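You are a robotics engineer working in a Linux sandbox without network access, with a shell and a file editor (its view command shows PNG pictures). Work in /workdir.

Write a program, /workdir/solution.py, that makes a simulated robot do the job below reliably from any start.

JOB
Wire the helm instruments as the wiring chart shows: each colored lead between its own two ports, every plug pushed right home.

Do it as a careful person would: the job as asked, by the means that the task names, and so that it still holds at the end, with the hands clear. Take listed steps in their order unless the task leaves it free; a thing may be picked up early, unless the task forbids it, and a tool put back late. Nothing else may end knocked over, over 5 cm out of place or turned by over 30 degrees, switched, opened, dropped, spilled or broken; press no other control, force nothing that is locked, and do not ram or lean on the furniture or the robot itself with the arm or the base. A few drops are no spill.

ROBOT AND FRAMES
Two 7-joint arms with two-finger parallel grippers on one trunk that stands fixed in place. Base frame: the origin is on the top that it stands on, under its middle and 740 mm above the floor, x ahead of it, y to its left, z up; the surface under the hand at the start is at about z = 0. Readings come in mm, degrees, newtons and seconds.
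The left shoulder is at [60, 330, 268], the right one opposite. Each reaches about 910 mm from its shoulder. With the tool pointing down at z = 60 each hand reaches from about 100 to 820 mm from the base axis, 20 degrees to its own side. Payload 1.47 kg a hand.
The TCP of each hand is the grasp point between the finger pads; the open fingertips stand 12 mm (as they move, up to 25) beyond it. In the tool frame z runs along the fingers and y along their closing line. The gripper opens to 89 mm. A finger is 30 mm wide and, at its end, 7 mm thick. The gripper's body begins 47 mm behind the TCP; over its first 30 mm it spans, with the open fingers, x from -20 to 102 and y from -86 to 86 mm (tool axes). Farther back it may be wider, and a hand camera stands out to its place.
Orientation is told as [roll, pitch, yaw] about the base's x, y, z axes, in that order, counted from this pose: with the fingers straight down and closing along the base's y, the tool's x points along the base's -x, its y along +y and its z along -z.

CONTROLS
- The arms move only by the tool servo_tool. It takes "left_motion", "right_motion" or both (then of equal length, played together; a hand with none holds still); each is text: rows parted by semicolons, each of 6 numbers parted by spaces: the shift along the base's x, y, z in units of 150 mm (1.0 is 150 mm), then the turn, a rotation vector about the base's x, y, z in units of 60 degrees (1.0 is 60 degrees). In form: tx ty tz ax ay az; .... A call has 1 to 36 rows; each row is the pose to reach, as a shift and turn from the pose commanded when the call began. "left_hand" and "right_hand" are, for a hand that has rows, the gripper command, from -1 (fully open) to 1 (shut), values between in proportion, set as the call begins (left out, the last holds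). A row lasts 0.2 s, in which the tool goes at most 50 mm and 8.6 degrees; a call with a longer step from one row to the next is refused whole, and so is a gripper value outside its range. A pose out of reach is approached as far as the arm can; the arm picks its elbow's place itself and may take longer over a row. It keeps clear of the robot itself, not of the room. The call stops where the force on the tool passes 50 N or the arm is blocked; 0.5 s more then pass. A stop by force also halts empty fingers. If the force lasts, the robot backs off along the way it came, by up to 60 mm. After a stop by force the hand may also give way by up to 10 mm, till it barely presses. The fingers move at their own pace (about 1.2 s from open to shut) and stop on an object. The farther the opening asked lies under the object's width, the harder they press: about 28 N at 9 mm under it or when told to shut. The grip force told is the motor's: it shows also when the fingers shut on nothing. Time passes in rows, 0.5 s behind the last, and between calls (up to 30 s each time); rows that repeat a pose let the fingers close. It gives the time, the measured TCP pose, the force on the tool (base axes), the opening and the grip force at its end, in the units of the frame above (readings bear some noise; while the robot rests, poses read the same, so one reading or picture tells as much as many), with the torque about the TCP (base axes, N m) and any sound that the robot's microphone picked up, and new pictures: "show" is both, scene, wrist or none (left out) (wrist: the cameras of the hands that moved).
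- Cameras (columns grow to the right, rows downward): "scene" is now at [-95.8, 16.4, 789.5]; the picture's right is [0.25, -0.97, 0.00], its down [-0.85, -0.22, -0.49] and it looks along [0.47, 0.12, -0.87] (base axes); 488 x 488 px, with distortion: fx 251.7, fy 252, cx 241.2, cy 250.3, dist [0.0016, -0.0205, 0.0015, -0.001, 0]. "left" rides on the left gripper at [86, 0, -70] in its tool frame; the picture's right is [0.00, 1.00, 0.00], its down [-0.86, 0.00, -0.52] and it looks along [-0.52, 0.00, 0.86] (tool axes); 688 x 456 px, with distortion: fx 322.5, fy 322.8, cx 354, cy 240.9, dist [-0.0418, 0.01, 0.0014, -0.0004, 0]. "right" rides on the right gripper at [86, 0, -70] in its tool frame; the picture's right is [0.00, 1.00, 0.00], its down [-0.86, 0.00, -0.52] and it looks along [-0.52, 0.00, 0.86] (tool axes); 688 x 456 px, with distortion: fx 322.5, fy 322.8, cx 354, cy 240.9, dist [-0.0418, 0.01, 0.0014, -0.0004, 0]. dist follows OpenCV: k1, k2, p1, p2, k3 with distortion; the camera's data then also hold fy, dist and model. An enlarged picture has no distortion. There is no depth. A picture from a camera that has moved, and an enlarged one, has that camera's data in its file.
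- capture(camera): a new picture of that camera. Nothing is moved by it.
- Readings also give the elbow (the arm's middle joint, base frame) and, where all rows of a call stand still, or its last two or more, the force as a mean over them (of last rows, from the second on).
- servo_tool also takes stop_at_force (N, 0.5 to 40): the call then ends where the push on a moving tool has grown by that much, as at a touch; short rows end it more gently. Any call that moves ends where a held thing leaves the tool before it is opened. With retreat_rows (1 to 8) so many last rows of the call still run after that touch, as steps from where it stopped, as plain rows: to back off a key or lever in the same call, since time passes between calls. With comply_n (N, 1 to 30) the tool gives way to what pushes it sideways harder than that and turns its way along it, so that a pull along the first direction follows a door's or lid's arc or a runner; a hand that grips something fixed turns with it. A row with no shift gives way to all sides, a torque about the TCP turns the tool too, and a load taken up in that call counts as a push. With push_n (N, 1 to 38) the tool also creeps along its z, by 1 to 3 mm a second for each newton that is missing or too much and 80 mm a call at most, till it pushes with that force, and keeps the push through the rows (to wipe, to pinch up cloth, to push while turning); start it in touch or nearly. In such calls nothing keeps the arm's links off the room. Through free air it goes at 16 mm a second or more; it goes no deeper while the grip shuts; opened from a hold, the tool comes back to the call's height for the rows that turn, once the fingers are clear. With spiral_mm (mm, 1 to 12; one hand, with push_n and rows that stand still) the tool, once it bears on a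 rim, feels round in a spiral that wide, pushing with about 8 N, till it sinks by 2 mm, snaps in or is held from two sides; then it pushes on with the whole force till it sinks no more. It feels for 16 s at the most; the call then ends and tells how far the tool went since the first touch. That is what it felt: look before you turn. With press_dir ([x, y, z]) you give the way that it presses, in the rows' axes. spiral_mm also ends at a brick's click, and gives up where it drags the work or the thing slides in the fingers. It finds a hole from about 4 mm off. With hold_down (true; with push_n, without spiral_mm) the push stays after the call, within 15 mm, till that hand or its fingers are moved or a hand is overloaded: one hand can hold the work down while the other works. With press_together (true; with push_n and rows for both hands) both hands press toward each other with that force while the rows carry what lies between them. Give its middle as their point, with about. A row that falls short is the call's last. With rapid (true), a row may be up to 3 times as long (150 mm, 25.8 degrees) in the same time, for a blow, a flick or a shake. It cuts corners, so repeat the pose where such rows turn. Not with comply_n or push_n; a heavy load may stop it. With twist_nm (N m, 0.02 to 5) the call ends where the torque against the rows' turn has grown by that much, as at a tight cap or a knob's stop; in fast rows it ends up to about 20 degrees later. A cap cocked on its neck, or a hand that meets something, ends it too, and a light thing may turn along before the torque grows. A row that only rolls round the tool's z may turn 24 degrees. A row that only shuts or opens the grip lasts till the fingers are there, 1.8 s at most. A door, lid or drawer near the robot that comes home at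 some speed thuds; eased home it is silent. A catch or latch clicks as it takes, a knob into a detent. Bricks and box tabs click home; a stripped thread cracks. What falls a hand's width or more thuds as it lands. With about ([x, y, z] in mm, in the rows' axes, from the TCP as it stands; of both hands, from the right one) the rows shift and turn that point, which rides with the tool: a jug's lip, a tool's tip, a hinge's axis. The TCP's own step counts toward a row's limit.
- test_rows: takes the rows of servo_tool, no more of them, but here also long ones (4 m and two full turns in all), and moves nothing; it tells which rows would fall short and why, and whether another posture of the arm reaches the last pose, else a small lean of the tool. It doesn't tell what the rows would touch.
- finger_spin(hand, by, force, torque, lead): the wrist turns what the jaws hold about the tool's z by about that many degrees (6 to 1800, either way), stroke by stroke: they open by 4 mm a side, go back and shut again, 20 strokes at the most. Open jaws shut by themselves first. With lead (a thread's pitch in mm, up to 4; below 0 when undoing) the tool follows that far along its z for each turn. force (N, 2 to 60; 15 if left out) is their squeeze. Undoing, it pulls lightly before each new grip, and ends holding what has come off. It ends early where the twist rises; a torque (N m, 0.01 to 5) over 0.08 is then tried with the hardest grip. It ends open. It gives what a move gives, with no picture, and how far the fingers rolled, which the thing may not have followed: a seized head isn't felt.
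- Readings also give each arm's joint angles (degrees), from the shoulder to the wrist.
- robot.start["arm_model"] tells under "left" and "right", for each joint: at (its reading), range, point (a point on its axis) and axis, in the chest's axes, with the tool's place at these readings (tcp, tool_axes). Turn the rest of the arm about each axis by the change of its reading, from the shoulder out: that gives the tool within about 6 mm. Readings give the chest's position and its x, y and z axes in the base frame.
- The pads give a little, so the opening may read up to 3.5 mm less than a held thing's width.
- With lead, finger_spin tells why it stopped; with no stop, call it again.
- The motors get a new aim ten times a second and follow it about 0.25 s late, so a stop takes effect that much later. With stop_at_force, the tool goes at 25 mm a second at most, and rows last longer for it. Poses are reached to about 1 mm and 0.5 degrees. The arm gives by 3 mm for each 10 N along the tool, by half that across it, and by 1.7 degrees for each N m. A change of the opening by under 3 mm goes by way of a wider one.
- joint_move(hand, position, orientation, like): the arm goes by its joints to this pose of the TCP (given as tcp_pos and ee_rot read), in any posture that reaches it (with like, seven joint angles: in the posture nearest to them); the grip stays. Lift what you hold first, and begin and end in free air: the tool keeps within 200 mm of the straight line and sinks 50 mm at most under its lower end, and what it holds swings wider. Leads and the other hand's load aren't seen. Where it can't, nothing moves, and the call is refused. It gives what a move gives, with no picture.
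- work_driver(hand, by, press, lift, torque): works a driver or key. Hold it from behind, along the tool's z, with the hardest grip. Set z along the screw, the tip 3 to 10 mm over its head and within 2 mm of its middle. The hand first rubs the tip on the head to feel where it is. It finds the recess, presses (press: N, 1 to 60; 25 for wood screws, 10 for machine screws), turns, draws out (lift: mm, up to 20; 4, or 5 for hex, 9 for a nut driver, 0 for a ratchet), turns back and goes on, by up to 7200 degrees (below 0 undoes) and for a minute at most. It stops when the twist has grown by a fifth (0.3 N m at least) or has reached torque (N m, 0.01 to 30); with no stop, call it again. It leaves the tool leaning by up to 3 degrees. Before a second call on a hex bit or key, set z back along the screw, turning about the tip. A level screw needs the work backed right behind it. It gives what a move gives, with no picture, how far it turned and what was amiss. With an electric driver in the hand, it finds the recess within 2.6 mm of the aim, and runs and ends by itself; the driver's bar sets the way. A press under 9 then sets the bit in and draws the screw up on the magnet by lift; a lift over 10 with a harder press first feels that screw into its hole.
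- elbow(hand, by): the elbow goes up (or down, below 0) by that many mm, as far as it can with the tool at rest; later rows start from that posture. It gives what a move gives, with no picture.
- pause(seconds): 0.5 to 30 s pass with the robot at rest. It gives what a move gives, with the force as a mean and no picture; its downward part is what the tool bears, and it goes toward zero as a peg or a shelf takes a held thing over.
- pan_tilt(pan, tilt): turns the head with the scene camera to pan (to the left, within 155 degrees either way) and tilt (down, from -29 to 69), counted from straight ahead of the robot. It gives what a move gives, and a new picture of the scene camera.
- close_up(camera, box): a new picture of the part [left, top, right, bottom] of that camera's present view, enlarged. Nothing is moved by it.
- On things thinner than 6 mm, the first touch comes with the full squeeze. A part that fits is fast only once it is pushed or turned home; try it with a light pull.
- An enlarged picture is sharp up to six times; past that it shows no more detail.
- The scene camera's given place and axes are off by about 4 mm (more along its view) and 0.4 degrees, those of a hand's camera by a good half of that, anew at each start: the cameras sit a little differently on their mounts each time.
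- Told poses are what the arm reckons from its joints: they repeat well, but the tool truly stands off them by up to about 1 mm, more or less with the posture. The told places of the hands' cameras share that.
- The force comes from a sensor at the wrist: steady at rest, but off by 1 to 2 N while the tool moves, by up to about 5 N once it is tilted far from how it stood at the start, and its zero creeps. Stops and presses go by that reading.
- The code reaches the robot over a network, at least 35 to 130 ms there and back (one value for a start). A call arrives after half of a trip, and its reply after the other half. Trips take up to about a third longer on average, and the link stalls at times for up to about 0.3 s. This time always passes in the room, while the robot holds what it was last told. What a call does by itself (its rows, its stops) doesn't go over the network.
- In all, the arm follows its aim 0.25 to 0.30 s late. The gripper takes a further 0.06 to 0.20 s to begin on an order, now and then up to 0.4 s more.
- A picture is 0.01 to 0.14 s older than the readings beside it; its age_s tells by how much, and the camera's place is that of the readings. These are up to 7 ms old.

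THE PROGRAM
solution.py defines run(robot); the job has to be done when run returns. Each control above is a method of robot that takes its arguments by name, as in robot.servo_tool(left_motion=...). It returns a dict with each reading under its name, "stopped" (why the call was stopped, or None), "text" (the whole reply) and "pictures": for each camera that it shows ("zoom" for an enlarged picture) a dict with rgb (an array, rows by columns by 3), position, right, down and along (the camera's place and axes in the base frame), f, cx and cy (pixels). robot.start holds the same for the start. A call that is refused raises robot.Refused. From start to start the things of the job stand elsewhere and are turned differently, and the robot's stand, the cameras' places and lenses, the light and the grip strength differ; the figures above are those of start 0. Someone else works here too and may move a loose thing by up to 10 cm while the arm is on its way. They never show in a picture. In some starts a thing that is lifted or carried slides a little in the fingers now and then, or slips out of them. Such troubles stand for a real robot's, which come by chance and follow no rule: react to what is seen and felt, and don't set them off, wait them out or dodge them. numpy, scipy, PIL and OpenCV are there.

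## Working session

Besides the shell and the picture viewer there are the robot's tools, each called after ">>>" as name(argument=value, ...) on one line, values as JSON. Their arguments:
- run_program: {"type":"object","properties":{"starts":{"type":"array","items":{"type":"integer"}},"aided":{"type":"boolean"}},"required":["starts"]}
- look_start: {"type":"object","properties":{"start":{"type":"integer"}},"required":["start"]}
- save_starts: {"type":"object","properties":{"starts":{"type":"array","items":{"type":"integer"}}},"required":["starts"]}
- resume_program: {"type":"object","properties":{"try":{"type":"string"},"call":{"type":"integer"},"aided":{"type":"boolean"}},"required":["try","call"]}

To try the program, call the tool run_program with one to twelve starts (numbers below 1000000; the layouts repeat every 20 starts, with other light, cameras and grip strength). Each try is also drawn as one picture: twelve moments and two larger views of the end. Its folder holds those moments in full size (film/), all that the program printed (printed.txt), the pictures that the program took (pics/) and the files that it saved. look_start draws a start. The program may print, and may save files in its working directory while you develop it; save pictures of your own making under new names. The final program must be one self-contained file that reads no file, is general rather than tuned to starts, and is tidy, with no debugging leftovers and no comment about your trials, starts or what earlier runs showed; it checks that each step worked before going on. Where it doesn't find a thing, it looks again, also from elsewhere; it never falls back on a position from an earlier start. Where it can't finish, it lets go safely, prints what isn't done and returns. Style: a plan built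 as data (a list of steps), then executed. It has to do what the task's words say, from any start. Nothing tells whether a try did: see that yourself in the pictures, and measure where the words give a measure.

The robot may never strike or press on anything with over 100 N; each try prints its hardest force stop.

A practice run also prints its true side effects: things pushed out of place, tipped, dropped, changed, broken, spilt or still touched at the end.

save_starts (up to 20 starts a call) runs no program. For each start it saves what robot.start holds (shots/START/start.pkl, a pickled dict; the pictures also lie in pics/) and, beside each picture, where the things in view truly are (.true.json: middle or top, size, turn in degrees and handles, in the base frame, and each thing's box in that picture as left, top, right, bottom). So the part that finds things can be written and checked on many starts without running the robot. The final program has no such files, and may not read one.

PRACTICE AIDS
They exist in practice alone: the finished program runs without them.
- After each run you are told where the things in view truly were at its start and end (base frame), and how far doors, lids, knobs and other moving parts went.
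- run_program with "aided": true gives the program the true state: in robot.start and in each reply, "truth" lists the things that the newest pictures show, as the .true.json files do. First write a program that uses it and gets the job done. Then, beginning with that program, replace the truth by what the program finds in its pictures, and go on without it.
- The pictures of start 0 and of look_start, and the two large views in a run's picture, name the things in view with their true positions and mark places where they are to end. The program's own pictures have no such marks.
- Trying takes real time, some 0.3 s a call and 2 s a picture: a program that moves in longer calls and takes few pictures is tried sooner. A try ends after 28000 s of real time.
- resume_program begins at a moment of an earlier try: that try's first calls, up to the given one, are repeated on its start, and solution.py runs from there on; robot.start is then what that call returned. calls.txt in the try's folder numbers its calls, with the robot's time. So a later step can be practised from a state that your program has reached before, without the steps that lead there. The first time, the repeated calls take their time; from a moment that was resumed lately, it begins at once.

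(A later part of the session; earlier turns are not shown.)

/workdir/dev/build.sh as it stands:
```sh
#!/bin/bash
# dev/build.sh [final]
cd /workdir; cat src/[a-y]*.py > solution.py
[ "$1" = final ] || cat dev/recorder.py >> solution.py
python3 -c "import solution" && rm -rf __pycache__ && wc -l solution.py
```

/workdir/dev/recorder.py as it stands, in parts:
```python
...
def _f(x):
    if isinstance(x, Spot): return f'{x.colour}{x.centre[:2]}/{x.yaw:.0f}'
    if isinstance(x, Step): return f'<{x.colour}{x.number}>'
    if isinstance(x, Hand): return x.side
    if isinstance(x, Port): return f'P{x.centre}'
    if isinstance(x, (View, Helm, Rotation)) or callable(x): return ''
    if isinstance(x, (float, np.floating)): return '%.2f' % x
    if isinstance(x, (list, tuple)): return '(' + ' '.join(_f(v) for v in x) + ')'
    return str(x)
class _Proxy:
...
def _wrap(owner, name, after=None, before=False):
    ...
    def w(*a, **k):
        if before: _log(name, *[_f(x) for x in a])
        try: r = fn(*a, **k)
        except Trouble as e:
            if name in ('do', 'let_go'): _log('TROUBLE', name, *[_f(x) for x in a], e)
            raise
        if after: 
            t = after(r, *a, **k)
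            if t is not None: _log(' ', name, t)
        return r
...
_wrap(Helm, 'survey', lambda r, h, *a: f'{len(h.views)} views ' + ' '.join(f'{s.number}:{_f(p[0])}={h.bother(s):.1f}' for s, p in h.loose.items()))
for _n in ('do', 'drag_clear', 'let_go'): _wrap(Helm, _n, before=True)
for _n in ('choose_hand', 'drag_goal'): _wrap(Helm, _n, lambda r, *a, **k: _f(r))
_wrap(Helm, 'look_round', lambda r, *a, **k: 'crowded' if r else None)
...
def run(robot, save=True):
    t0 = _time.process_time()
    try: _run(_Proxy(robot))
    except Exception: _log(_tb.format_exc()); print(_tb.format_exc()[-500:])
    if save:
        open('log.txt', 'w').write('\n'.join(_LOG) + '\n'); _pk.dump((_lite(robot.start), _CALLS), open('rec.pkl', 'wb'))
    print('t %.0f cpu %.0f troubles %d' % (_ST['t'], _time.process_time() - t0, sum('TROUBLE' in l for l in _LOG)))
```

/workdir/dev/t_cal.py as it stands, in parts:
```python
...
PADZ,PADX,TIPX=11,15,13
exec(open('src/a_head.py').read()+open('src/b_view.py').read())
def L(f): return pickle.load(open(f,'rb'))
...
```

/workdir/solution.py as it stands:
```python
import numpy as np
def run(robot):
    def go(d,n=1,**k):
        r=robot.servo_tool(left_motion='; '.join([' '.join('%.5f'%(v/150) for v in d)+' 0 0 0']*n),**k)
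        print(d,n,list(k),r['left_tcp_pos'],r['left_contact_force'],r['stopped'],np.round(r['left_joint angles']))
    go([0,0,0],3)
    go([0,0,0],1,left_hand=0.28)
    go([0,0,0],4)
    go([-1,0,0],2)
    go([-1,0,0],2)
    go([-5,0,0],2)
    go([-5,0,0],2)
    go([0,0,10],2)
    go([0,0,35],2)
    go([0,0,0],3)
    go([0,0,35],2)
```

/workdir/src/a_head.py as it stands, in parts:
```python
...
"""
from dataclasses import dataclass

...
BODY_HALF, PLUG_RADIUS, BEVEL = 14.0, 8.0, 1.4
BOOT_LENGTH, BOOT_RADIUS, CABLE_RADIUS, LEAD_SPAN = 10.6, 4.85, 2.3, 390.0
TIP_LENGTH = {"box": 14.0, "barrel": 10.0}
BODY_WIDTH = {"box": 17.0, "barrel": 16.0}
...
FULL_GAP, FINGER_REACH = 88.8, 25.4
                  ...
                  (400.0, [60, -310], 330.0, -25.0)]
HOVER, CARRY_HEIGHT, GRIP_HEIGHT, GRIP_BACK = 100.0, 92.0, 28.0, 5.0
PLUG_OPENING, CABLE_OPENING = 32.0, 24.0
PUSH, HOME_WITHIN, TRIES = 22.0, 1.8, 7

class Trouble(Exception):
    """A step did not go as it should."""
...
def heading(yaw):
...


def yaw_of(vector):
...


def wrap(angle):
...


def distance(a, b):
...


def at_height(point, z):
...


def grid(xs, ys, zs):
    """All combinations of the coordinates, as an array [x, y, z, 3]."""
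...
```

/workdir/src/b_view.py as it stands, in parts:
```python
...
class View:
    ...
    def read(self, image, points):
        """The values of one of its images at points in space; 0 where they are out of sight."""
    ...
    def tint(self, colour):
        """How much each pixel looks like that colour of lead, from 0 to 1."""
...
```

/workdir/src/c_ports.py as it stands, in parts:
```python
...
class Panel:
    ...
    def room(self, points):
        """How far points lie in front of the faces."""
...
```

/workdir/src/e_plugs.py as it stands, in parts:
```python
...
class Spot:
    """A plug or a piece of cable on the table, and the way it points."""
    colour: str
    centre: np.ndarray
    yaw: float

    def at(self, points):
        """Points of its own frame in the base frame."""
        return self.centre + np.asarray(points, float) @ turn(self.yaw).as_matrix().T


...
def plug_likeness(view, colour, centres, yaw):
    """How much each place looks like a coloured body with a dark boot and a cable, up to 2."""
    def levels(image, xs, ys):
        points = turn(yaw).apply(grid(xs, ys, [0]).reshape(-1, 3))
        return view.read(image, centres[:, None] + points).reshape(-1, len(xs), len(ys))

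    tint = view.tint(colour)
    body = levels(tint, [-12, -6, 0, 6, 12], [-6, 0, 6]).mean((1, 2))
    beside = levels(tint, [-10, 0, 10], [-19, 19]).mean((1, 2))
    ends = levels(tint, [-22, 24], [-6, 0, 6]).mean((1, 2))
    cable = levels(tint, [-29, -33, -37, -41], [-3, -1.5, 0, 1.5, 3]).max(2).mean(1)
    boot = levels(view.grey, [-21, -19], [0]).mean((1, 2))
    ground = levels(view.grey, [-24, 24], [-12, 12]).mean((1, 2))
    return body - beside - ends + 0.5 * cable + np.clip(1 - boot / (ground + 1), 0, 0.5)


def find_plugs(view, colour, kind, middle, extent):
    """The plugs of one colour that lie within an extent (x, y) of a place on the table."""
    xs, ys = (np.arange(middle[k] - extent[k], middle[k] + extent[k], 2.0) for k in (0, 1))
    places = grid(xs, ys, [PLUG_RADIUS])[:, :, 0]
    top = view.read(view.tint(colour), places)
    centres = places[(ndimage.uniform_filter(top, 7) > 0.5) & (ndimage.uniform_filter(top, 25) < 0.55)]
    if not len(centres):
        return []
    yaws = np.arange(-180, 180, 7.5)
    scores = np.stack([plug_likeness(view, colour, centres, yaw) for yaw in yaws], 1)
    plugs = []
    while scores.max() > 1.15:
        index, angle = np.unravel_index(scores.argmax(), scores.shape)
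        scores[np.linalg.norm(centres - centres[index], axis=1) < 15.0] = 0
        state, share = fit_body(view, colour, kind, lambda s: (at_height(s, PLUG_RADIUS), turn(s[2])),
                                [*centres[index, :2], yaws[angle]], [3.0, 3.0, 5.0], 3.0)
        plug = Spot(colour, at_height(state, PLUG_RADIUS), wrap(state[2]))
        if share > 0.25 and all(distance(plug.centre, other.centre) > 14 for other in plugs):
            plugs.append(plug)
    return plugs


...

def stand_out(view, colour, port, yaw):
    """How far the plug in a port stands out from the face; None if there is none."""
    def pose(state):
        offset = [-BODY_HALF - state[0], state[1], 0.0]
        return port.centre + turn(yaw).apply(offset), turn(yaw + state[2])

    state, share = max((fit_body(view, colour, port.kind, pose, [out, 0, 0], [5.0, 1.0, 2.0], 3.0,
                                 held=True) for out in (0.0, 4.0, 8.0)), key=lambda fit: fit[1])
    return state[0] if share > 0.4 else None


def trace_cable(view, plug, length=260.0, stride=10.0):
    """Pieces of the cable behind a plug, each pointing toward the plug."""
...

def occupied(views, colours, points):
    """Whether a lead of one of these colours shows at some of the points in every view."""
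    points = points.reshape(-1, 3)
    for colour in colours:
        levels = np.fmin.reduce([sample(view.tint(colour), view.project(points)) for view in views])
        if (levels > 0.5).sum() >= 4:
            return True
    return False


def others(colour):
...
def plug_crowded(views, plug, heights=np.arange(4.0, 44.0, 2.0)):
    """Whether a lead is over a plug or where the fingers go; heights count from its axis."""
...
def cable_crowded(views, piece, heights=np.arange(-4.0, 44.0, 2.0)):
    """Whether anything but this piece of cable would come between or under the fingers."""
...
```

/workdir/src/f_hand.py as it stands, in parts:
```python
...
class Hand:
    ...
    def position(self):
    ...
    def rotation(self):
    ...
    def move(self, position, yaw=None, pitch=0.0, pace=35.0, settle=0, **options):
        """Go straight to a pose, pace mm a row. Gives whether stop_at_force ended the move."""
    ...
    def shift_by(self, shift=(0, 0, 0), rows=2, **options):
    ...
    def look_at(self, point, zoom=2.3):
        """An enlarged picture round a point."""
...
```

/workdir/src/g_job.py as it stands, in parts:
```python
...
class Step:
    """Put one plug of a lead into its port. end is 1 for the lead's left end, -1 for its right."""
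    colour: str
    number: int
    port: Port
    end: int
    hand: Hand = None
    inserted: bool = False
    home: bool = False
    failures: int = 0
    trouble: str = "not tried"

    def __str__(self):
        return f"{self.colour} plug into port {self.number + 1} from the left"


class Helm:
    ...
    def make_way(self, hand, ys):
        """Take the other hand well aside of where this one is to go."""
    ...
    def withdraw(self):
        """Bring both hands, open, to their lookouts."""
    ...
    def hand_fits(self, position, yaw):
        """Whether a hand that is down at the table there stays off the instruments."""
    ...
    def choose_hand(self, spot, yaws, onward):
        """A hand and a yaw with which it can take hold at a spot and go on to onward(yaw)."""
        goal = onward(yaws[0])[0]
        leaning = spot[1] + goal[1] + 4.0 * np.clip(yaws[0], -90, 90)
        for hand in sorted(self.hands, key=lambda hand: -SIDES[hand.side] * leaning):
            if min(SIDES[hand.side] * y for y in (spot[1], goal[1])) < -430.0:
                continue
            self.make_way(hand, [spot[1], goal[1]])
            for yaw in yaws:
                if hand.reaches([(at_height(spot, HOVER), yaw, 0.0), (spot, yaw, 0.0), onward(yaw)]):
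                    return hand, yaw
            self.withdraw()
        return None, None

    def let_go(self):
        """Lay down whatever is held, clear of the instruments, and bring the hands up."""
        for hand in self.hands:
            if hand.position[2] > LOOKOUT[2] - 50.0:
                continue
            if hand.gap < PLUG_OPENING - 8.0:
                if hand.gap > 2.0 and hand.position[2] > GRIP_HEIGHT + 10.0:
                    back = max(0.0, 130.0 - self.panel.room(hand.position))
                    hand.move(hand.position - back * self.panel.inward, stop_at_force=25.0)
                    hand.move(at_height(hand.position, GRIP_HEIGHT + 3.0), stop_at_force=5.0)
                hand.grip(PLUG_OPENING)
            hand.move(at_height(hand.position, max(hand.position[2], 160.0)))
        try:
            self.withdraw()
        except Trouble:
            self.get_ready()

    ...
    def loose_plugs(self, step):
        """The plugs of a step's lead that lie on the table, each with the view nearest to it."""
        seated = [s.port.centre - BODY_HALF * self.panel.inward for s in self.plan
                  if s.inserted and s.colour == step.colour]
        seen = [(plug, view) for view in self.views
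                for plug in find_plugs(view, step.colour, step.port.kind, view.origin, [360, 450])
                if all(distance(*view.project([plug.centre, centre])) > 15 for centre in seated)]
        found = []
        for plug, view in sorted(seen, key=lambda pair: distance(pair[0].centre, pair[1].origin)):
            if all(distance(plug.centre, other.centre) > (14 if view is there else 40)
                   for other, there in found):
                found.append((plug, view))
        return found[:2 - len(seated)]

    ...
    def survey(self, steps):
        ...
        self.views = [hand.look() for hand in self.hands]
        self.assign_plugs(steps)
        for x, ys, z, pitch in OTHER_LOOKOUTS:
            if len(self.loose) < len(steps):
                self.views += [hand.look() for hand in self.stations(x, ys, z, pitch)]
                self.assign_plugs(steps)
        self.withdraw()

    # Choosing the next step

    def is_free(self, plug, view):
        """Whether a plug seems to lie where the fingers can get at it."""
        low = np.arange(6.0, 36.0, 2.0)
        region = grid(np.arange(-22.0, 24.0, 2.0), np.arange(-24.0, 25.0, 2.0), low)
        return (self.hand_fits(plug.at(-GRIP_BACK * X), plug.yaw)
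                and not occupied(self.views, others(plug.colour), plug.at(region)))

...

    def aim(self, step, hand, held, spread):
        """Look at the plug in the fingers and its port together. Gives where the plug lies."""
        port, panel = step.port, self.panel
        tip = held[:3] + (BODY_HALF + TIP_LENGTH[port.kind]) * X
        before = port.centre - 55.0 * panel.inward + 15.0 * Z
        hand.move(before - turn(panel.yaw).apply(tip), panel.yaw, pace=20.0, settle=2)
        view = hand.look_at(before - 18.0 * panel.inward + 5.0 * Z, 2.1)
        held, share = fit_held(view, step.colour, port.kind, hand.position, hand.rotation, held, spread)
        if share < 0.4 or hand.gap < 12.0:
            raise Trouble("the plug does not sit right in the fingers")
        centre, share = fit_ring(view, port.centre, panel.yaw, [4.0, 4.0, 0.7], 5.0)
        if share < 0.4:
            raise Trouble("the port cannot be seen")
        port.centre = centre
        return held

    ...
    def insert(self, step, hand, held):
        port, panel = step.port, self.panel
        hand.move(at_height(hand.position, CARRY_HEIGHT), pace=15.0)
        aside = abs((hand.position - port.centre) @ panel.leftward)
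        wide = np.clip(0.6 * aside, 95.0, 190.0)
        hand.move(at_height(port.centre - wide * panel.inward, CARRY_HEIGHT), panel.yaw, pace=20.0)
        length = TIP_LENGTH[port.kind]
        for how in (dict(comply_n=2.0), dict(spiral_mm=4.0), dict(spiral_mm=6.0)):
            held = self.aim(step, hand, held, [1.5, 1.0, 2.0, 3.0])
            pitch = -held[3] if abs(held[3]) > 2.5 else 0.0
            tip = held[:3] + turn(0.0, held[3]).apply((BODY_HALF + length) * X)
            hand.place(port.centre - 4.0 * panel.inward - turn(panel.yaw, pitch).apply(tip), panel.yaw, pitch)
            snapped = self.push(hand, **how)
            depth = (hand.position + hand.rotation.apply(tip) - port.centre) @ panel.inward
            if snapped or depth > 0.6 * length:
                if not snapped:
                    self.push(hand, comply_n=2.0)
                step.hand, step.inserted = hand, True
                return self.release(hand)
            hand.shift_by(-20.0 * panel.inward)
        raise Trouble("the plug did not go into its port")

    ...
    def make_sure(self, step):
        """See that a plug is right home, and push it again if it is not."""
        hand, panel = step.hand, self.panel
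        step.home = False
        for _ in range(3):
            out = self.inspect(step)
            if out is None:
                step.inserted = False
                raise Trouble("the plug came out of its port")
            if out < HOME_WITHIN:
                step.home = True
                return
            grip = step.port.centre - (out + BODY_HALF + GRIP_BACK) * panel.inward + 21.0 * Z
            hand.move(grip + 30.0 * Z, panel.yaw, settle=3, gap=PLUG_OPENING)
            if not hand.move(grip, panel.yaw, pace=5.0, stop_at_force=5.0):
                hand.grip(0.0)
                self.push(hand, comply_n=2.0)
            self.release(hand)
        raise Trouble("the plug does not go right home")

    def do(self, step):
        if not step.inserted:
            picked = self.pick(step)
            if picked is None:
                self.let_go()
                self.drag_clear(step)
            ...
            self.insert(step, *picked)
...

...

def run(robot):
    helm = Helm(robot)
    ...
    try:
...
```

```bash
cd /workdir && python3 - <<'E'
s=open('src/e_plugs.py').read()
s=s.replace('''    body = levels(tint, [-12, -6, 0, 6, 12], [-6, 0, 6]).mean((1, 2))''','''    body = levels(tint, [-12, -8, -4, 0, 4, 8, 12], [-6, 0, 6]).min(2).mean(1)''')
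s=s.replace('''    yaw: float

    def at(''','''    yaw: float
    likeness: float = 0.0

    def at(''')
s=s.replace('''        scores[np.linalg.norm(centres - centres[index], axis=1) < 15.0] = 0
''','')
s=s.replace('''wrap(state[2]))
        if share''','''wrap(state[2]), scores.max())
        scores[np.linalg.norm(centres - centres[index], axis=1) < 15.0] = 0
        if share''')
s=s.replace("uniform_filter(top, 7) > 0.5)","uniform_filter(top, 7) > 0.55)")
s=s.replace('''    return body - beside - ends + 0.5 * cable + np.clip(1 - boot / (ground + 1), 0, 0.5)''','''    tail = 0.5 * cable + np.clip(1 - boot / (ground + 1), 0, 0.5)
    return body - beside - ends + tail * (body > 0.35)''')
s=s.replace('''def occupied(''','''def leads_over(view, plug):
    """The colours of the leads that lie across the cable behind a plug."""
    line = [plug.centre] + [piece.centre for piece in trace_cable(view, plug, 200.0)]
    points = np.linspace(line, line[1:] + line[-1:], 10, endpoint=False)
    hidden = view.read(view.tint(plug.colour), points) < 0.4
    return [colour for colour in others(plug.colour)
            if (hidden & (view.read(view.tint(colour), points) > 0.5)).sum() >= 2]


def occupied(''')
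open('src/e_plugs.py','w').write(s)

s=open('src/g_job.py').read()
a=s.index('    # Choosing the next step');b=s.index('    def aim(')
s=s[:a]+'''    # Choosing the next move

    def in_loop(self, colour, point, margin):
        """Whether a point lies within the loop that a lead makes once both its plugs are in."""
        left, right = (self.panel.ports[number].centre for number in self.wiring[colour])
        span = min(distance(left, right), CABLE_LENGTH)
        depth = 2 * BODY_HALF + BOOT_LENGTH + 0.43 * np.sqrt(CABLE_LENGTH ** 2 - span ** 2)
        aside = abs((point - (left + right) / 2) @ self.panel.leftward)
        ahead = max(self.panel.room(point), 0.0)
        return (aside / (span / 2 + margin)) ** 2.5 + (ahead / (depth + margin)) ** 2.5 < 1

    def wired(self):
        return {step.colour for step in self.plan if step.inserted and self.mate(step).inserted}

    def is_free(self, plug):
        """Whether a plug seems to lie where the fingers can get at it."""
        region = grid(np.arange(-24.0, 24.0, 2.0), np.arange(-24.0, 25.0, 2.0), np.arange(4.0, 36.0, 2.0))
        return (self.hand_fits(plug.at(-GRIP_BACK * X), plug.yaw)
                and not occupied(self.views, others(plug.colour), plug.at(region)))

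    def is_trapped(self, step, goal):
        """Whether carrying a plug to a goal would hook its cable round a lead that is wired."""
        plug, view = self.loose[step]
        return any(self.in_loop(colour, plug.centre, 0.0) and not self.in_loop(colour, goal, 0.0)
                   for colour in self.wired().intersection(leads_over(view, plug)))

    def in_the_way(self, step):
        """The steps whose plugs would end up under the lead of this one."""
        margin = 15.0 if self.mate(step).inserted else LOOP_MARGIN
        return [other for other, (plug, _) in self.loose.items()
                if other.colour != step.colour and other.moves < MOVES / 2
                and self.in_loop(step.colour, plug.centre, margin)]

    def hindrance(self, step):
        if step not in self.loose:
            return 8.0
        plug, view = self.loose[step]
        return 2.0 * step.failures + 2.0 * (not self.is_free(plug)) + 1.5 * len(leads_over(view, plug))

    def bother(self, step):
        """How awkward it would be to do a step now. A lead is best drawn along, not pushed."""
        mate = self.mate(step)
        cost = self.hindrance(step) + 1.5 * len(self.in_the_way(step))
        if mate.inserted:
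            return cost - 12.0
        if mate in self.loose:
            apart = step.end * (step.port.centre - self.loose[mate][0].centre) @ self.panel.leftward
            cost += np.clip(1.5 - apart / 150.0, 0.0, 3.0)
        return cost + 0.8 * self.hindrance(mate)

    # Taking hold of plugs and cables

    def look_round(self, hand, spot, crowded, view):
        """Whether a spot is still crowded when seen from both sides as well."""
        views, hover = [view], hand.position
        for side in (1.0, -1.0):
            if crowded(views, spot):
                hand.move(hover - 40.0 * self.panel.inward + 70.0 * side * self.panel.leftward + 30.0 * Z,
                          settle=1)
                views.append(hand.look_at(spot.centre + 20.0 * Z, 1.8))
        return crowded(views, spot)

    def lower(self, hand, position, yaw, gap):
        """Open to a gap over a place and go down to it, stopping at a touch."""
        hand.move(at_height(position, HOVER - 20.0), yaw, pace=20.0, settle=3, gap=gap)
        return hand.move(position, yaw, pace=5.0, stop_at_force=5.0)

    def natural_yaw(self, step):
        """A plug's yaw, counted the way that its lead has been bent open."""
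        return 70.0 * step.end + wrap(self.loose[step][0].yaw - 70.0 * step.end)

    def pick(self, step, hand, yaw):
        """Take a step's plug. Gives where it should lie in the hand, or None."""
        plug, _ = self.loose[step]
        hand.move(at_height(plug.at(-GRIP_BACK * X), HOVER), yaw, settle=1)
        view = hand.look_at(plug.centre + 5.0 * Z)
        found = find_plugs(view, step.colour, step.port.kind, plug.centre, [40, 40])
        seen = min(found, key=lambda other: distance(other.centre, plug.centre), default=None)
        if seen is None or distance(seen.centre, plug.centre) > 25 or abs(wrap(seen.yaw - plug.yaw)) > 25:
            raise Trouble("the plug was no longer where it had been seen")
        if self.look_round(hand, seen, plug_crowded, view):
            return None
        on_cable = plug_crowded([view], seen, [CABLE_RADIUS - PLUG_RADIUS])
        grip = at_height(seen.at(-GRIP_BACK * X), GRIP_HEIGHT + 2.5 * on_cable)
        if abs(wrap(yaw - plug.yaw)) < 1.0:
            yaw += wrap(seen.yaw - plug.yaw)
        self.lower(hand, grip, yaw, PLUG_OPENING)
        if hand.position[2] < GRIP_HEIGHT + 4.0:
            hand.grip(0.0)
        if abs(hand.gap - BODY_WIDTH[step.port.kind]) > 2.0:
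            hand.grip(PLUG_OPENING)
            return None
        held = hand.rotation.inv().apply(seen.centre - hand.position)
        return np.array([held[0], 0.0, held[2], 0.0])

    def drawback(self, step, plug, loops):
        """How poor a place would be for a step's plug to wait in."""
        mate = self.mate(step)
        around = plug.at(grid(np.arange(-36.0, 36.0, 2.0), np.arange(-30.0, 31.0, 2.0), [-4.0]))
        cost = (8.0 * any(self.in_loop(colour, plug.centre, LOOP_MARGIN + 12.0) for colour in loops)
                + 1.0 * any(self.in_loop(colour, plug.centre, LOOP_MARGIN + 12.0)
                            for colour in self.wiring if colour != step.colour)
                + 12.0 * (not self.hand_fits(plug.centre + 25.0 * self.panel.inward, plug.yaw))
                + 12.0 * (plug.centre[0] < 200.0 or abs(plug.centre[1]) > 540.0)
                + 3.0 * occupied(self.views, others(step.colour), around))
        for other, (lying, _) in self.loose.items():
            cost += 6.0 * (other is not step and distance(lying.centre, plug.centre) < 50.0)
        if mate.inserted:
            cost += 12.0 * (distance(plug.centre, mate.port.centre) > 0.85 * CABLE_LENGTH)
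        return cost

    def drag(self, step, loops):
        """Pull a plug that cannot be taken where it lies into the open, by its cable."""
        self.let_go()
        plug, view = self.loose[step]
        choices = []
        for count, piece in enumerate(trace_cable(view, plug)[2::2]):
            if self.hand_fits(piece.centre, piece.yaw) and not cable_crowded(self.views, piece):
                along = BODY_HALF + BOOT_LENGTH + 30.0 + 20.0 * count
                for length, off in product(range(50, 201, 30), (0, -25, 25, -50, 50, -80, 80)):
                    shift = length * heading(yaw_of(piece.centre - plug.centre) + off)
                    goal = piece.centre + shift
                    way = yaw_of(plug.centre - goal)
                    if distance(goal, plug.centre) > along + 35.0 and self.hand_fits(goal, piece.yaw):
                        cost = self.drawback(step, Spot(plug.colour, goal + along * heading(way), way), loops)
                        cost += 8.0 * any(self.in_loop(colour, piece.centre + part * shift, 15.0)
                                          != self.in_loop(colour, piece.centre, 0.0)
                                          for colour in self.wired() for part in (0.5, 1.0))
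                        choices.append((cost + along / 60.0 + length / 100.0 + abs(off) / 40.0
                                        + 12.0 * (goal[0] < 140.0), piece, shift))
        for _, piece, shift in sorted(choices, key=lambda choice: choice[0])[:30:5]:
            grip = at_height(piece.centre, FINGER_REACH)
            yaws = [wrap(piece.yaw), wrap(piece.yaw + 180.0)]
            hand, yaw = self.choose_hand(grip, sorted(yaws, key=abs), lambda yaw: (grip + shift, yaw, 0.0))
            if hand is not None:
                break
        else:
            raise Trouble("neither the plug nor its cable can be reached")
        hand.move(at_height(grip, HOVER), yaw, settle=1)
        view = hand.look_at(piece.centre)
        asides = np.arange(-15.0, 15.1, 0.5)
        strip = view.read(view.tint(step.colour), piece.at(grid(np.arange(-12, 13), asides, [0])))
        strip = ndimage.gaussian_filter1d(strip.mean((0, 2)), 3.0)
        if strip.max() < 0.3:
            raise Trouble("the cable was no longer where it had been seen")
        grip = at_height(piece.at(asides[strip.argmax()] * Y), FINGER_REACH + 0.8)
        if self.lower(hand, grip, yaw, CABLE_OPENING):
            hand.shift_by(1.5 * Z)
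        hand.grip(0.0)
        if not 1.0 < hand.gap < 7.0:
            raise Trouble("the fingers did not get the cable")
        hand.shift_by(6.0 * Z)
        hand.move(hand.position + shift, pace=10.0, stop_at_force=5.0)
        hand.grip(CABLE_OPENING)
        self.let_go()

    def set_aside(self, step, loops):
        """Lay a step's plug down out of the loops of these leads, pointing at the instruments."""
        step.moves += 1
        plug, _ = self.loose[step]
        natural = self.natural_yaw(step)
        spin = np.clip(natural, -20.0, 20.0) - natural
        _, length, off = min(
            (self.drawback(step, Spot(plug.colour, plug.centre - length * heading(off), natural + spin), loops)
             + length / 60.0 + abs(off) / 50.0, length, off)
            for length, off in product(range(20, 301, 10), range(-60, 61, 15)))
        grip = at_height(plug.at(-GRIP_BACK * X), GRIP_HEIGHT)
        goal = at_height(plug.centre - length * heading(off) - GRIP_BACK * heading(natural + spin), GRIP_HEIGHT)
        yaws = [natural - np.sign(natural) * skew for skew in (0.0, 12.0, 180.0)]
        hand = None
        if not self.is_trapped(step, goal):
            hand, yaw = self.choose_hand(grip, yaws, lambda yaw: (goal, yaw + spin, 0.0))
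        if hand is None or self.pick(step, hand, yaw) is None:
            return self.drag(step, loops)
        crosses = any(self.in_loop(colour, plug.centre, 20.0) for colour in self.wired())
        lift = (50.0 if crosses else 20.0) * Z
        hand.move(hand.position + lift, pace=15.0)
        hand.move(goal + lift, hand.yaw + spin, pace=15.0)
        hand.move(goal + 2.5 * Z, pace=5.0, stop_at_force=4.0)
        hand.grip(PLUG_OPENING)
        return self.let_go()

    # Plugging in

'''+s[b:]
a=s.index('    def do(self');b=s.index('def run(robot)')
s=s[:a]+'''    def plug_in(self, step):
        plug, _ = self.loose[step]
        natural = self.natural_yaw(step)
        yaws = [natural - np.sign(natural) * skew for skew in (0.0, 12.0)]
        at_port = (step.port.centre - 60.0 * self.panel.inward + 21.0 * Z, self.panel.yaw, 0.0)
        hand = None
        if not self.is_trapped(step, step.port.centre):
            hand, yaw = self.choose_hand(at_height(plug.at(-GRIP_BACK * X), GRIP_HEIGHT), yaws,
                                         lambda _: at_port)
        if hand is None:
            return self.set_aside(step, self.wired())
        held = self.pick(step, hand, yaw)
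        if held is None:
            step.moves += 1
            return self.drag(step, self.wired())
        self.insert(step, hand, held)
        return self.make_sure(step)

    # Working through the plan

    def attempt(self, action, step, *details):
        try:
            action(step, *details)
        except (Trouble, self.robot.Refused) as trouble:
            step.failures += 1
            step.trouble = str(trouble)
            self.let_go()

    def next_step(self):
        steps = [step for step in self.plan if not step.inserted]
        if not any(step.has_tries for step in steps):
            return None
        self.survey(steps)
        return min((step for step in self.loose if step.has_tries), key=self.bother, default=None)

    def wire(self):
        for _ in range(3):
            for step in iter(self.next_step, None):
                blocker = min(self.in_the_way(step), key=self.hindrance, default=None)
                if blocker:
                    self.attempt(self.set_aside, blocker, self.wired() | {step.colour})
                else:
                    self.attempt(self.plug_in, step)
            for hand in self.hands:
                self.withdraw()
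                for step in sorted(self.plan, key=lambda step: step.number):
                    if step.inserted and step.hand is hand:
                        self.attempt(self.make_sure, step)
            if all(step.home for step in self.plan):
                return


'''+s[b:]
s=s.replace('''    failures: int = 0
    trouble: str = "not tried"
''','''    moves: int = 0
    failures: int = 0
    trouble: str = "its plug was not found where it could be taken"

    @property
    def has_tries(self):
        return self.failures < TRIES and self.moves < MOVES
''')
s=s.replace('''        step.home = False
        for _ in range(3):''','''        step.home = False
        self.make_way(hand, [step.port.centre[1]])
        for _ in range(3):''')
s=s.replace('''        hand.grip(PLUG_OPENING)
        hand.shift_by(35.0 * Z - 5.0 * self.panel.inward)''','''        """Leave a plug in its port. The arm still aims beyond the port, so it backs off first."""
        hand.grip(PLUG_OPENING)
        hand.shift_by(5.0 * Z - 24.0 * self.panel.inward)
        hand.move(hand.position + 35.0 * Z, pace=20.0)''')
s=s.replace("hand.shift_by(-20.0 * panel.inward)","hand.shift_by(-28.0 * panel.inward)")
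s=s.replace('''        goal = onward(yaws[0])[0]
''','''        yaws = [yaw for yaw in yaws if self.hand_fits(spot, yaw) and self.hand_fits(*onward(yaw)[:2])]
        if not yaws:
            return None, None
        goal = onward(yaws[0])[0]
''')
s=s.replace("key=lambda pair: distance(pair[0].centre, pair[1].origin)):","key=lambda pair: distance(pair[0].centre, pair[1].origin)\n                                 - 300.0 * pair[0].likeness):")
open('src/g_job.py','w').write(s)
s=open('src/a_head.py').read()
s=s.replace("LEAD_SPAN = 10.6, 4.85, 2.3, 390.0","CABLE_LENGTH = 10.6, 4.85, 2.3, 400.0").replace("28.0, 5.0","28.0, 8.0").replace("PUSH, HOME_WITHIN, TRIES = 22.0, 1.8, 7","PUSH, HOME_WITHIN, LOOP_MARGIN = 22.0, 1.8, 40.0\nTRIES, MOVES = 7, 8")
open('src/a_head.py','w').write(s)
s=open('dev/recorder.py').read()
s=s.replace("if name in ('do', 'let_go')","if name in ('plug_in', 'set_aside', 'make_sure', 'let_go')").replace("for _n in ('do', 'drag_clear', 'let_go'): _wrap(Helm, _n, before=True)","for _n in ('plug_in', 'set_aside', 'drag'): _wrap(Helm, _n, before=True)\nfor _n in ('make_sure', 'let_go'): _wrap(Helm, _n)").replace("('choose_hand', 'drag_goal')","('choose_hand',)")
s=s.replace("return f'{x.colour}{x.centre[:2]}/{x.yaw:.0f}'","return f'{x.colour[0]}({x.centre[0]:.0f},{x.centre[1]:.0f}/{x.yaw:.0f})'")
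open('dev/recorder.py','w').write(s)
E
dev/build.sh
cat > dev/sum.py <<'E'
# python3 dev/sum.py 011 : short summary per run
import sys,glob,re
for d in sorted(glob.glob(f'runs/{sys.argv[1]}*'),key=lambda d:int(d.split('start')[1])):
    try:L=open(d+'/log.txt').read().splitlines()
    except FileNotFoundError: continue
    o=[]
    for l in L:
        m=re.match(r'\s*(\d+)\s+\d+ (plug_in|set_aside|drag)\s+<(\w)\D*(\d)>',l)
        if m:o.append({'plug_in':'','set_aside':'a:','drag':'D:'}[m[2]]+m[3]+m[4])
        elif 'TROUBLE' in l:o.append('[!%s %s]'%(l.split()[0],l.split('>')[-1].split('}')[-1].replace('the ','').split('hand):')[-1].strip()[:32]))
        elif 'heard' in l or 'REFUSED' in l:o.append('[%s %s]'%(l.split()[0],' '.join(l.split()[2:])[:40]))
        elif 'push False' in l:o.append('[%s nosnap]'%l.split()[0])
        elif 'its limit' in l:o.append('[%s FORCE]'%l.split()[0])
    outs=[l.split()[4] for l in L if 'stand_out' in l][-8:]
    print(d[5:],' '.join(o),'| out',' '.join(x[:-1] for x in outs))
E
```

```text
1210 solution.py
```

>>> run_program(starts=[0,1,2,4,5,6,7,9], aided=true)

```text
start 0: the program ran to its end; ended at 22 s after 19 calls; force stops 0; side effects: none; picture: runs/011_start0/film.png
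truly, at the start (base frame, mm): blue lead middle [275.0, 235.0, 3.0]; blue plug middle [393.0, 302.0, 8.0], turned -88.0 degrees; blue plug middle [399.0, 178.0, 8.0], turned -88.0 degrees; green lead middle [292.0, 455.0, 3.0]; green plug middle [415.0, 514.0, 8.0], turned -91.0 degrees; green plug middle [412.0, 390.0, 8.0], turned -91.0 degrees; red lead middle [178.0, -161.0, 3.0]; red plug middle [303.0, -111.0, 8.0], turned -95.0 degrees; red plug middle [291.0, -234.0, 8.0], turned -95.0 degrees; yellow lead middle [292.0, 10.0, 3.0]; yellow plug middle [418.0, 58.0, 8.0], turned -96.0 degrees; yellow plug middle [404.0, -65.0, 8.0], turned -96.0 degrees
truly, at the end (base frame, mm): blue lead middle [275.0, 235.0, 3.0]; blue plug middle [393.0, 302.0, 8.0], turned -88.0 degrees; blue plug middle [399.0, 178.0, 8.0], turned -88.0 degrees; green lead middle [292.0, 455.0, 3.0]; green plug middle [415.0, 514.0, 8.0], turned -91.0 degrees; green plug middle [412.0, 390.0, 8.0], turned -91.0 degrees; red lead middle [178.0, -161.0, 3.0]; red plug middle [303.0, -111.0, 8.0], turned -95.0 degrees; red plug middle [291.0, -234.0, 8.0], turned -95.0 degrees; yellow lead middle [292.0, 10.0, 3.0]; yellow plug middle [418.0, 58.0, 8.0], turned -96.0 degrees; yellow plug middle [404.0, -65.0, 8.0], turned -96.0 degrees
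lf.set_aside, blocker, self.wired() | {step.colour})
    ~~~~~~~~~~~~^^^^^^^^^^^^^^^^^^^^^^^^^^^^^^^^^^^^^^^^^^^^^^^^^^^^^^^
  File "solution.py", line 1089, in attempt
    action(step, *details)
    ~~~~~~^^^^^^^^^^^^^^^^
  File "solution.py", line 1170, in w
    try: r = fn(*a, **k)
             ~~^^^^^^^^^
  File "solution.py", line 966, in set_aside
    for length, off in product(range(20, 301, 10), range(-60, 61, 15)))
                       ^^^^^^^
NameError: name 'product' is not defined

t 21 cpu 7 troubles 0

start 1: the program ran to its end; ended at 20 s after 19 calls; force stops 0; side effects: none; picture: runs/011_start1/film.png
truly, at the start (base frame, mm): blue lead middle [272.0, 96.0, 3.0]; blue plug middle [404.0, 127.0, 8.0], turned -104.0 degrees; blue plug middle [375.0, 7.0, 8.0], turned -104.0 degrees; green lead middle [290.0, 386.0, 3.0]; green plug middle [424.0, 408.0, 8.0], turned -108.0 degrees; green plug middle [387.0, 290.0, 8.0], turned -108.0 degrees; red lead middle [288.0, -175.0, 3.0]; red plug middle [403.0, -106.0, 8.0], turned -86.0 degrees; red plug middle [411.0, -229.0, 8.0], turned -86.0 degrees; yellow lead middle [242.0, -102.0, 5.0]; yellow plug middle [368.0, -56.0, 8.0], turned -97.0 degrees; yellow plug middle [353.0, -178.0, 8.0], turned -98.0 degrees; wiring chart middle [693.0, 379.0, 186.0], turned -91.0 degrees
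truly, at the end (base frame, mm): blue lead middle [272.0, 96.0, 3.0]; blue plug middle [404.0, 127.0, 8.0], turned -104.0 degrees; blue plug middle [375.0, 7.0, 8.0], turned -104.0 degrees; green lead middle [290.0, 386.0, 3.0]; green plug middle [424.0, 408.0, 8.0], turned -108.0 degrees; green plug middle [387.0, 290.0, 8.0], turned -108.0 degrees; red lead middle [288.0, -175.0, 3.0]; red plug middle [403.0, -106.0, 8.0], turned -86.0 degrees; red plug middle [411.0, -229.0, 8.0], turned -86.0 degrees; yellow lead middle [242.0, -102.0, 5.0]; yellow plug middle [368.0, -56.0, 8.0], turned -97.0 degrees; yellow plug middle [353.0, -178.0, 8.0], turned -98.0 degrees
lf.set_aside, blocker, self.wired() | {step.colour})
    ~~~~~~~~~~~~^^^^^^^^^^^^^^^^^^^^^^^^^^^^^^^^^^^^^^^^^^^^^^^^^^^^^^^
  File "solution.py", line 1089, in attempt
    action(step, *details)
    ~~~~~~^^^^^^^^^^^^^^^^
  File "solution.py", line 1170, in w
    try: r = fn(*a, **k)
             ~~^^^^^^^^^
  File "solution.py", line 966, in set_aside
    for length, off in product(range(20, 301, 10), range(-60, 61, 15)))
                       ^^^^^^^
NameError: name 'product' is not defined

t 20 cpu 7 troubles 0

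start 2: the program ran to its end; ended at 20 s after 19 calls; force stops 0; side effects: none; picture: runs/011_start2/film.png
truly, at the start (base frame, mm): blue lead middle [244.0, 79.0, 5.0]; blue plug middle [363.0, 145.0, 8.0], turned -87.0 degrees; blue plug middle [368.0, 21.0, 8.0], turned -88.0 degrees; green lead middle [281.0, 107.0, 3.0]; green plug middle [393.0, 181.0, 8.0], turned -85.0 degrees; green plug middle [410.0, 58.0, 8.0], turned -84.0 degrees; red lead middle [258.0, -270.0, 3.0]; red plug middle [390.0, -254.0, 8.0], turned -109.0 degrees; red plug middle [350.0, -370.0, 8.0], turned -111.0 degrees; yellow lead middle [268.0, -143.0, 3.0]; yellow plug middle [362.0, -54.0, 8.0], turned -74.0 degrees; yellow plug middle [404.0, -168.0, 8.0], turned -75.0 degrees
truly, at the end (base frame, mm): blue lead middle [244.0, 79.0, 5.0]; blue plug middle [363.0, 145.0, 8.0], turned -87.0 degrees; blue plug middle [368.0, 21.0, 8.0], turned -88.0 degrees; green lead middle [281.0, 107.0, 3.0]; green plug middle [393.0, 181.0, 8.0], turned -85.0 degrees; green plug middle [410.0, 58.0, 8.0], turned -84.0 degrees; red lead middle [258.0, -270.0, 3.0]; red plug middle [390.0, -254.0, 8.0], turned -109.0 degrees; red plug middle [350.0, -370.0, 8.0], turned -111.0 degrees; yellow lead middle [268.0, -143.0, 3.0]; yellow plug middle [362.0, -54.0, 8.0], turned -74.0 degrees; yellow plug middle [404.0, -168.0, 8.0], turned -75.0 degrees; wiring chart middle [675.0, 340.0, 186.0], turned -86.0 degrees
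lf.set_aside, blocker, self.wired() | {step.colour})
    ~~~~~~~~~~~~^^^^^^^^^^^^^^^^^^^^^^^^^^^^^^^^^^^^^^^^^^^^^^^^^^^^^^^
  File "solution.py", line 1089, in attempt
    action(step, *details)
    ~~~~~~^^^^^^^^^^^^^^^^
  File "solution.py", line 1170, in w
    try: r = fn(*a, **k)
             ~~^^^^^^^^^
  File "solution.py", line 966, in set_aside
    for length, off in product(range(20, 301, 10), range(-60, 61, 15)))
                       ^^^^^^^
NameError: name 'product' is not defined

t 20 cpu 7 troubles 0

start 4: the program ran to its end; ended at 26 s after 19 calls; force stops 0; side effects: none; picture: runs/011_start4/film.png
truly, at the start (base frame, mm): blue lead middle [284.0, 150.0, 3.0]; blue plug middle [396.0, 228.0, 8.0], turned -82.0 degrees; blue plug middle [412.0, 105.0, 8.0], turned -82.0 degrees; green lead middle [298.0, 424.0, 3.0]; green plug middle [413.0, 497.0, 8.0], turned -85.0 degrees; green plug middle [424.0, 373.0, 8.0], turned -85.0 degrees; red lead middle [258.0, -172.0, 3.0]; red plug middle [391.0, -150.0, 8.0], turned -108.0 degrees; red plug middle [352.0, -268.0, 8.0], turned -108.0 degrees; yellow lead middle [205.0, 34.0, 4.0]; yellow plug middle [320.0, 104.0, 8.0], turned -86.0 degrees; yellow plug middle [327.0, -20.0, 8.0], turned -86.0 degrees; wiring chart middle [699.0, 459.0, 186.0], turned -89.0 degrees
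truly, at the end (base frame, mm): blue lead middle [284.0, 150.0, 3.0]; blue plug middle [396.0, 228.0, 8.0], turned -82.0 degrees; blue plug middle [412.0, 105.0, 8.0], turned -82.0 degrees; green lead middle [298.0, 424.0, 3.0]; green plug middle [413.0, 497.0, 8.0], turned -85.0 degrees; green plug middle [424.0, 373.0, 8.0], turned -85.0 degrees; red lead middle [258.0, -172.0, 3.0]; red plug middle [391.0, -150.0, 8.0], turned -108.0 degrees; red plug middle [352.0, -268.0, 8.0], turned -108.0 degrees; yellow lead middle [205.0, 34.0, 4.0]; yellow plug middle [320.0, 104.0, 8.0], turned -86.0 degrees; yellow plug middle [327.0, -20.0, 8.0], turned -86.0 degrees
lf.set_aside, blocker, self.wired() | {step.colour})
    ~~~~~~~~~~~~^^^^^^^^^^^^^^^^^^^^^^^^^^^^^^^^^^^^^^^^^^^^^^^^^^^^^^^
  File "solution.py", line 1089, in attempt
    action(step, *details)
    ~~~~~~^^^^^^^^^^^^^^^^
  File "solution.py", line 1170, in w
    try: r = fn(*a, **k)
             ~~^^^^^^^^^
  File "solution.py", line 966, in set_aside
    for length, off in product(range(20, 301, 10), range(-60, 61, 15)))
                       ^^^^^^^
NameError: name 'product' is not defined

t 26 cpu 7 troubles 0

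start 5: the program ran to its end; ended at 20 s after 19 calls; force stops 0; side effects: none; picture: runs/011_start5/film.png
truly, at the start (base frame, mm): blue lead middle [261.0, 47.0, 3.0]; blue plug middle [368.0, 130.0, 8.0], turned -79.0 degrees; blue plug middle [391.0, 8.0, 8.0], turned -79.0 degrees; green lead middle [226.0, 240.0, 3.0]; green plug middle [341.0, 311.0, 8.0], turned -85.0 degrees; green plug middle [351.0, 188.0, 8.0], turned -85.0 degrees; red lead middle [237.0, -339.0, 3.0]; red plug middle [354.0, -273.0, 8.0], turned -88.0 degrees; red plug middle [358.0, -397.0, 8.0], turned -88.0 degrees; yellow lead middle [233.0, -90.0, 3.0]; yellow plug middle [356.0, -37.0, 8.0], turned -94.0 degrees; yellow plug middle [347.0, -161.0, 8.0], turned -94.0 degrees
truly, at the end (base frame, mm): blue lead middle [261.0, 47.0, 3.0]; blue plug middle [368.0, 130.0, 8.0], turned -79.0 degrees; blue plug middle [391.0, 8.0, 8.0], turned -79.0 degrees; green lead middle [226.0, 240.0, 3.0]; green plug middle [341.0, 311.0, 8.0], turned -85.0 degrees; green plug middle [351.0, 188.0, 8.0], turned -85.0 degrees; red lead middle [237.0, -339.0, 3.0]; red plug middle [354.0, -273.0, 8.0], turned -88.0 degrees; red plug middle [358.0, -397.0, 8.0], turned -88.0 degrees; yellow lead middle [233.0, -90.0, 3.0]; yellow plug middle [356.0, -37.0, 8.0], turned -94.0 degrees; yellow plug middle [347.0, -161.0, 8.0], turned -94.0 degrees; wiring chart middle [699.0, 312.0, 186.0], turned -90.0 degrees
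lf.set_aside, blocker, self.wired() | {step.colour})
    ~~~~~~~~~~~~^^^^^^^^^^^^^^^^^^^^^^^^^^^^^^^^^^^^^^^^^^^^^^^^^^^^^^^
  File "solution.py", line 1089, in attempt
    action(step, *details)
    ~~~~~~^^^^^^^^^^^^^^^^
  File "solution.py", line 1170, in w
    try: r = fn(*a, **k)
             ~~^^^^^^^^^
  File "solution.py", line 966, in set_aside
    for length, off in product(range(20, 301, 10), range(-60, 61, 15)))
                       ^^^^^^^
NameError: name 'product' is not defined

t 20 cpu 7 troubles 0

start 6: the program ran to its end; ended at 21 s after 19 calls; force stops 0; side effects: none; picture: runs/011_start6/film.png
truly, at the start (base frame, mm): blue lead middle [240.0, 130.0, 3.0]; blue plug middle [332.0, 229.0, 8.0], turned -70.0 degrees; blue plug middle [375.0, 113.0, 8.0], turned -70.0 degrees; green lead middle [388.0, 216.0, 6.0]; green plug middle [477.0, 306.0, 8.0], turned -65.0 degrees; green plug middle [529.0, 194.0, 8.0], turned -65.0 degrees; red lead middle [206.0, -209.0, 3.0]; red plug middle [342.0, -189.0, 8.0], turned -105.0 degrees; red plug middle [298.0, -304.0, 8.0], turned -110.0 degrees; yellow lead middle [272.0, -84.0, 3.0]; yellow plug middle [371.0, 3.0, 8.0], turned -80.0 degrees; yellow plug middle [404.0, -117.0, 8.0], turned -74.0 degrees; wiring chart middle [689.0, 429.0, 186.0], turned -89.0 degrees
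truly, at the end (base frame, mm): blue lead middle [240.0, 130.0, 3.0]; blue plug middle [332.0, 229.0, 8.0], turned -70.0 degrees; blue plug middle [375.0, 113.0, 8.0], turned -70.0 degrees; green lead middle [388.0, 216.0, 6.0]; green plug middle [477.0, 306.0, 8.0], turned -65.0 degrees; green plug middle [529.0, 194.0, 8.0], turned -65.0 degrees; red lead middle [206.0, -209.0, 3.0]; red plug middle [342.0, -189.0, 8.0], turned -105.0 degrees; red plug middle [298.0, -304.0, 8.0], turned -110.0 degrees; yellow lead middle [272.0, -84.0, 3.0]; yellow plug middle [371.0, 3.0, 8.0], turned -80.0 degrees; yellow plug middle [404.0, -117.0, 8.0], turned -74.0 degrees
lf.set_aside, blocker, self.wired() | {step.colour})
    ~~~~~~~~~~~~^^^^^^^^^^^^^^^^^^^^^^^^^^^^^^^^^^^^^^^^^^^^^^^^^^^^^^^
  File "solution.py", line 1089, in attempt
    action(step, *details)
    ~~~~~~^^^^^^^^^^^^^^^^
  File "solution.py", line 1170, in w
    try: r = fn(*a, **k)
             ~~^^^^^^^^^
  File "solution.py", line 966, in set_aside
    for length, off in product(range(20, 301, 10), range(-60, 61, 15)))
                       ^^^^^^^
NameError: name 'product' is not defined

t 21 cpu 7 troubles 0

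start 7: the program ran to its end; ended at 21 s after 19 calls; force stops 0; side effects: none; picture: runs/011_start7/film.png
truly, at the start (base frame, mm): blue lead middle [231.0, 53.0, 3.0]; blue plug middle [334.0, 152.0, 8.0], turned -72.0 degrees; blue plug middle [356.0, 32.0, 8.0], turned -69.0 degrees; green lead middle [212.0, 244.0, 3.0]; green plug middle [311.0, 337.0, 8.0], turned -74.0 degrees; green plug middle [346.0, 218.0, 8.0], turned -74.0 degrees; red lead middle [253.0, -303.0, 3.0]; red plug middle [358.0, -219.0, 8.0], turned -79.0 degrees; red plug middle [383.0, -341.0, 8.0], turned -79.0 degrees; yellow lead middle [204.0, -81.0, 3.0]; yellow plug middle [331.0, -35.0, 8.0], turned -93.0 degrees; yellow plug middle [316.0, -139.0, 8.0], turned -91.0 degrees
truly, at the end (base frame, mm): blue lead middle [231.0, 53.0, 3.0]; blue plug middle [334.0, 152.0, 8.0], turned -72.0 degrees; blue plug middle [356.0, 32.0, 8.0], turned -69.0 degrees; green lead middle [212.0, 244.0, 3.0]; green plug middle [311.0, 337.0, 8.0], turned -74.0 degrees; green plug middle [346.0, 218.0, 8.0], turned -74.0 degrees; red lead middle [253.0, -303.0, 3.0]; red plug middle [358.0, -219.0, 8.0], turned -79.0 degrees; red plug middle [383.0, -341.0, 8.0], turned -79.0 degrees; yellow lead middle [204.0, -81.0, 3.0]; yellow plug middle [331.0, -35.0, 8.0], turned -93.0 degrees; yellow plug middle [316.0, -139.0, 8.0], turned -91.0 degrees; wiring chart middle [680.0, 357.0, 186.0], turned -92.0 degrees
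lf.set_aside, blocker, self.wired() | {step.colour})
    ~~~~~~~~~~~~^^^^^^^^^^^^^^^^^^^^^^^^^^^^^^^^^^^^^^^^^^^^^^^^^^^^^^^
  File "solution.py", line 1089, in attempt
    action(step, *details)
    ~~~~~~^^^^^^^^^^^^^^^^
  File "solution.py", line 1170, in w
    try: r = fn(*a, **k)
             ~~^^^^^^^^^
  File "solution.py", line 966, in set_aside
    for length, off in product(range(20, 301, 10), range(-60, 61, 15)))
                       ^^^^^^^
NameError: name 'product' is not defined

t 21 cpu 7 troubles 0

start 9: the program ran to its end; ended at 130 s after 95 calls; force stops 0; side effects: none; picture: runs/011_start9/film.png
truly, at the start (base frame, mm): blue lead middle [279.0, 163.0, 3.0]; blue plug middle [391.0, 237.0, 8.0], turned -83.0 degrees; blue plug middle [408.0, 114.0, 8.0], turned -85.0 degrees; green lead middle [263.0, 424.0, 3.0]; green plug middle [375.0, 501.0, 8.0], turned -82.0 degrees; green plug middle [392.0, 378.0, 8.0], turned -82.0 degrees; red lead middle [222.0, -157.0, 3.0]; red plug middle [356.0, -146.0, 8.0], turned -113.0 degrees; red plug middle [308.0, -261.0, 8.0], turned -113.0 degrees; yellow lead middle [270.0, 173.0, 6.0]; yellow plug middle [417.0, 165.0, 8.0], turned -111.0 degrees; yellow plug middle [331.0, 65.0, 8.0], turned -119.0 degrees; wiring chart middle [690.0, 452.0, 186.0], turned -91.0 degrees
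truly, at the end (base frame, mm): blue lead middle [280.0, 155.0, 3.0]; blue plug middle [391.0, 237.0, 8.0], turned -83.0 degrees; blue plug middle [404.0, 112.0, 8.0], turned -69.0 degrees; green lead middle [263.0, 424.0, 3.0]; green plug middle [375.0, 501.0, 8.0], turned -82.0 degrees; green plug middle [392.0, 378.0, 8.0], turned -82.0 degrees; red lead middle [353.0, -74.0, 19.0]; red plug middle [465.0, 20.0, 42.0], turned -90.0 degrees; red plug middle [465.0, -167.0, 42.0], turned -90.0 degrees; yellow lead middle [340.0, -99.0, 17.0]; yellow plug middle [352.0, 110.0, 9.0], turned -26.0 degrees; yellow plug middle [465.0, -245.0, 42.0], turned -90.0 degrees
^
  File "solution.py", line 1170, in w
    try: r = fn(*a, **k)
             ~~^^^^^^^^^
  File "solution.py", line 1081, in plug_in
    return self.drag(step, self.wired())
           ~~~~~~~~~^^^^^^^^^^^^^^^^^^^^
  File "solution.py", line 1170, in w
    try: r = fn(*a, **k)
             ~~^^^^^^^^^
  File "solution.py", line 920, in drag
    for length, off in product(range(50, 201, 30), (0, -25, 25, -50, 50, -80, 80)):
                       ^^^^^^^
NameError: name 'product' is not defined

t 130 cpu 16 troubles 0
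```

```bash
cd /workdir; python3 dev/sum.py 011
```

```text
011_start0 a:g4 | out 
011_start1 a:g4 | out 
011_start2 a:y9 | out 
011_start4 a:g4 | out 
011_start5 a:y9 | out 
011_start6 a:y9 | out 
011_start7 a:g4 | out 
011_start9 r5 r8 y9 y6 D:y6 | out -0.8 -0.8 -1.0
```

```bash
cd /workdir && sed -i 's/^from dataclasses import dataclass$/from dataclasses import dataclass\nfrom itertools import product/' src/a_head.py && sed -i 's/print(_tb.format_exc()\[-500:\])/print(_tb.format_exc().splitlines()[-1])/' dev/recorder.py && cat > dev/lint.py <<'E'
import sys,dis,builtins,types,re
sys.dont_write_bytecode=True
src=open('solution.py').read();code=compile(src,'solution.py','exec');sys.path.insert(0,'.');import solution
def walk(c):
    for i in dis.get_instructions(c):
        if i.opname=='LOAD_GLOBAL' and not hasattr(solution,i.argval) and not hasattr(builtins,i.argval): print('UNDEFINED',i.argval,c.co_name)
    for k in c.co_consts:
        if isinstance(k,types.CodeType): walk(k)
walk(code)
main=src.split('# ======== dev only')[0]
for n in set(re.findall(r'self\.(\w+)',main)):
    if not re.search(rf'def {n}\b|self\.{n}\b[\w., ]* [+]?= |^    {n}: ',main,re.M): print('NO ATTR',n)
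for n in set(re.findall(r'def (\w+)',main))|set(re.findall(r'\b[A-Z_]{3,}\b',main)):
    if len(re.findall(rf'\b{n}\b',main))<2 and n not in('run','TCP','__str__'): print('UNUSED',n)
E
sed -i 's/^python3 -c.*/python3 dev\/lint.py \&\& wc -l solution.py/' dev/build.sh; dev/build.sh
```

```text
1211 solution.py
```

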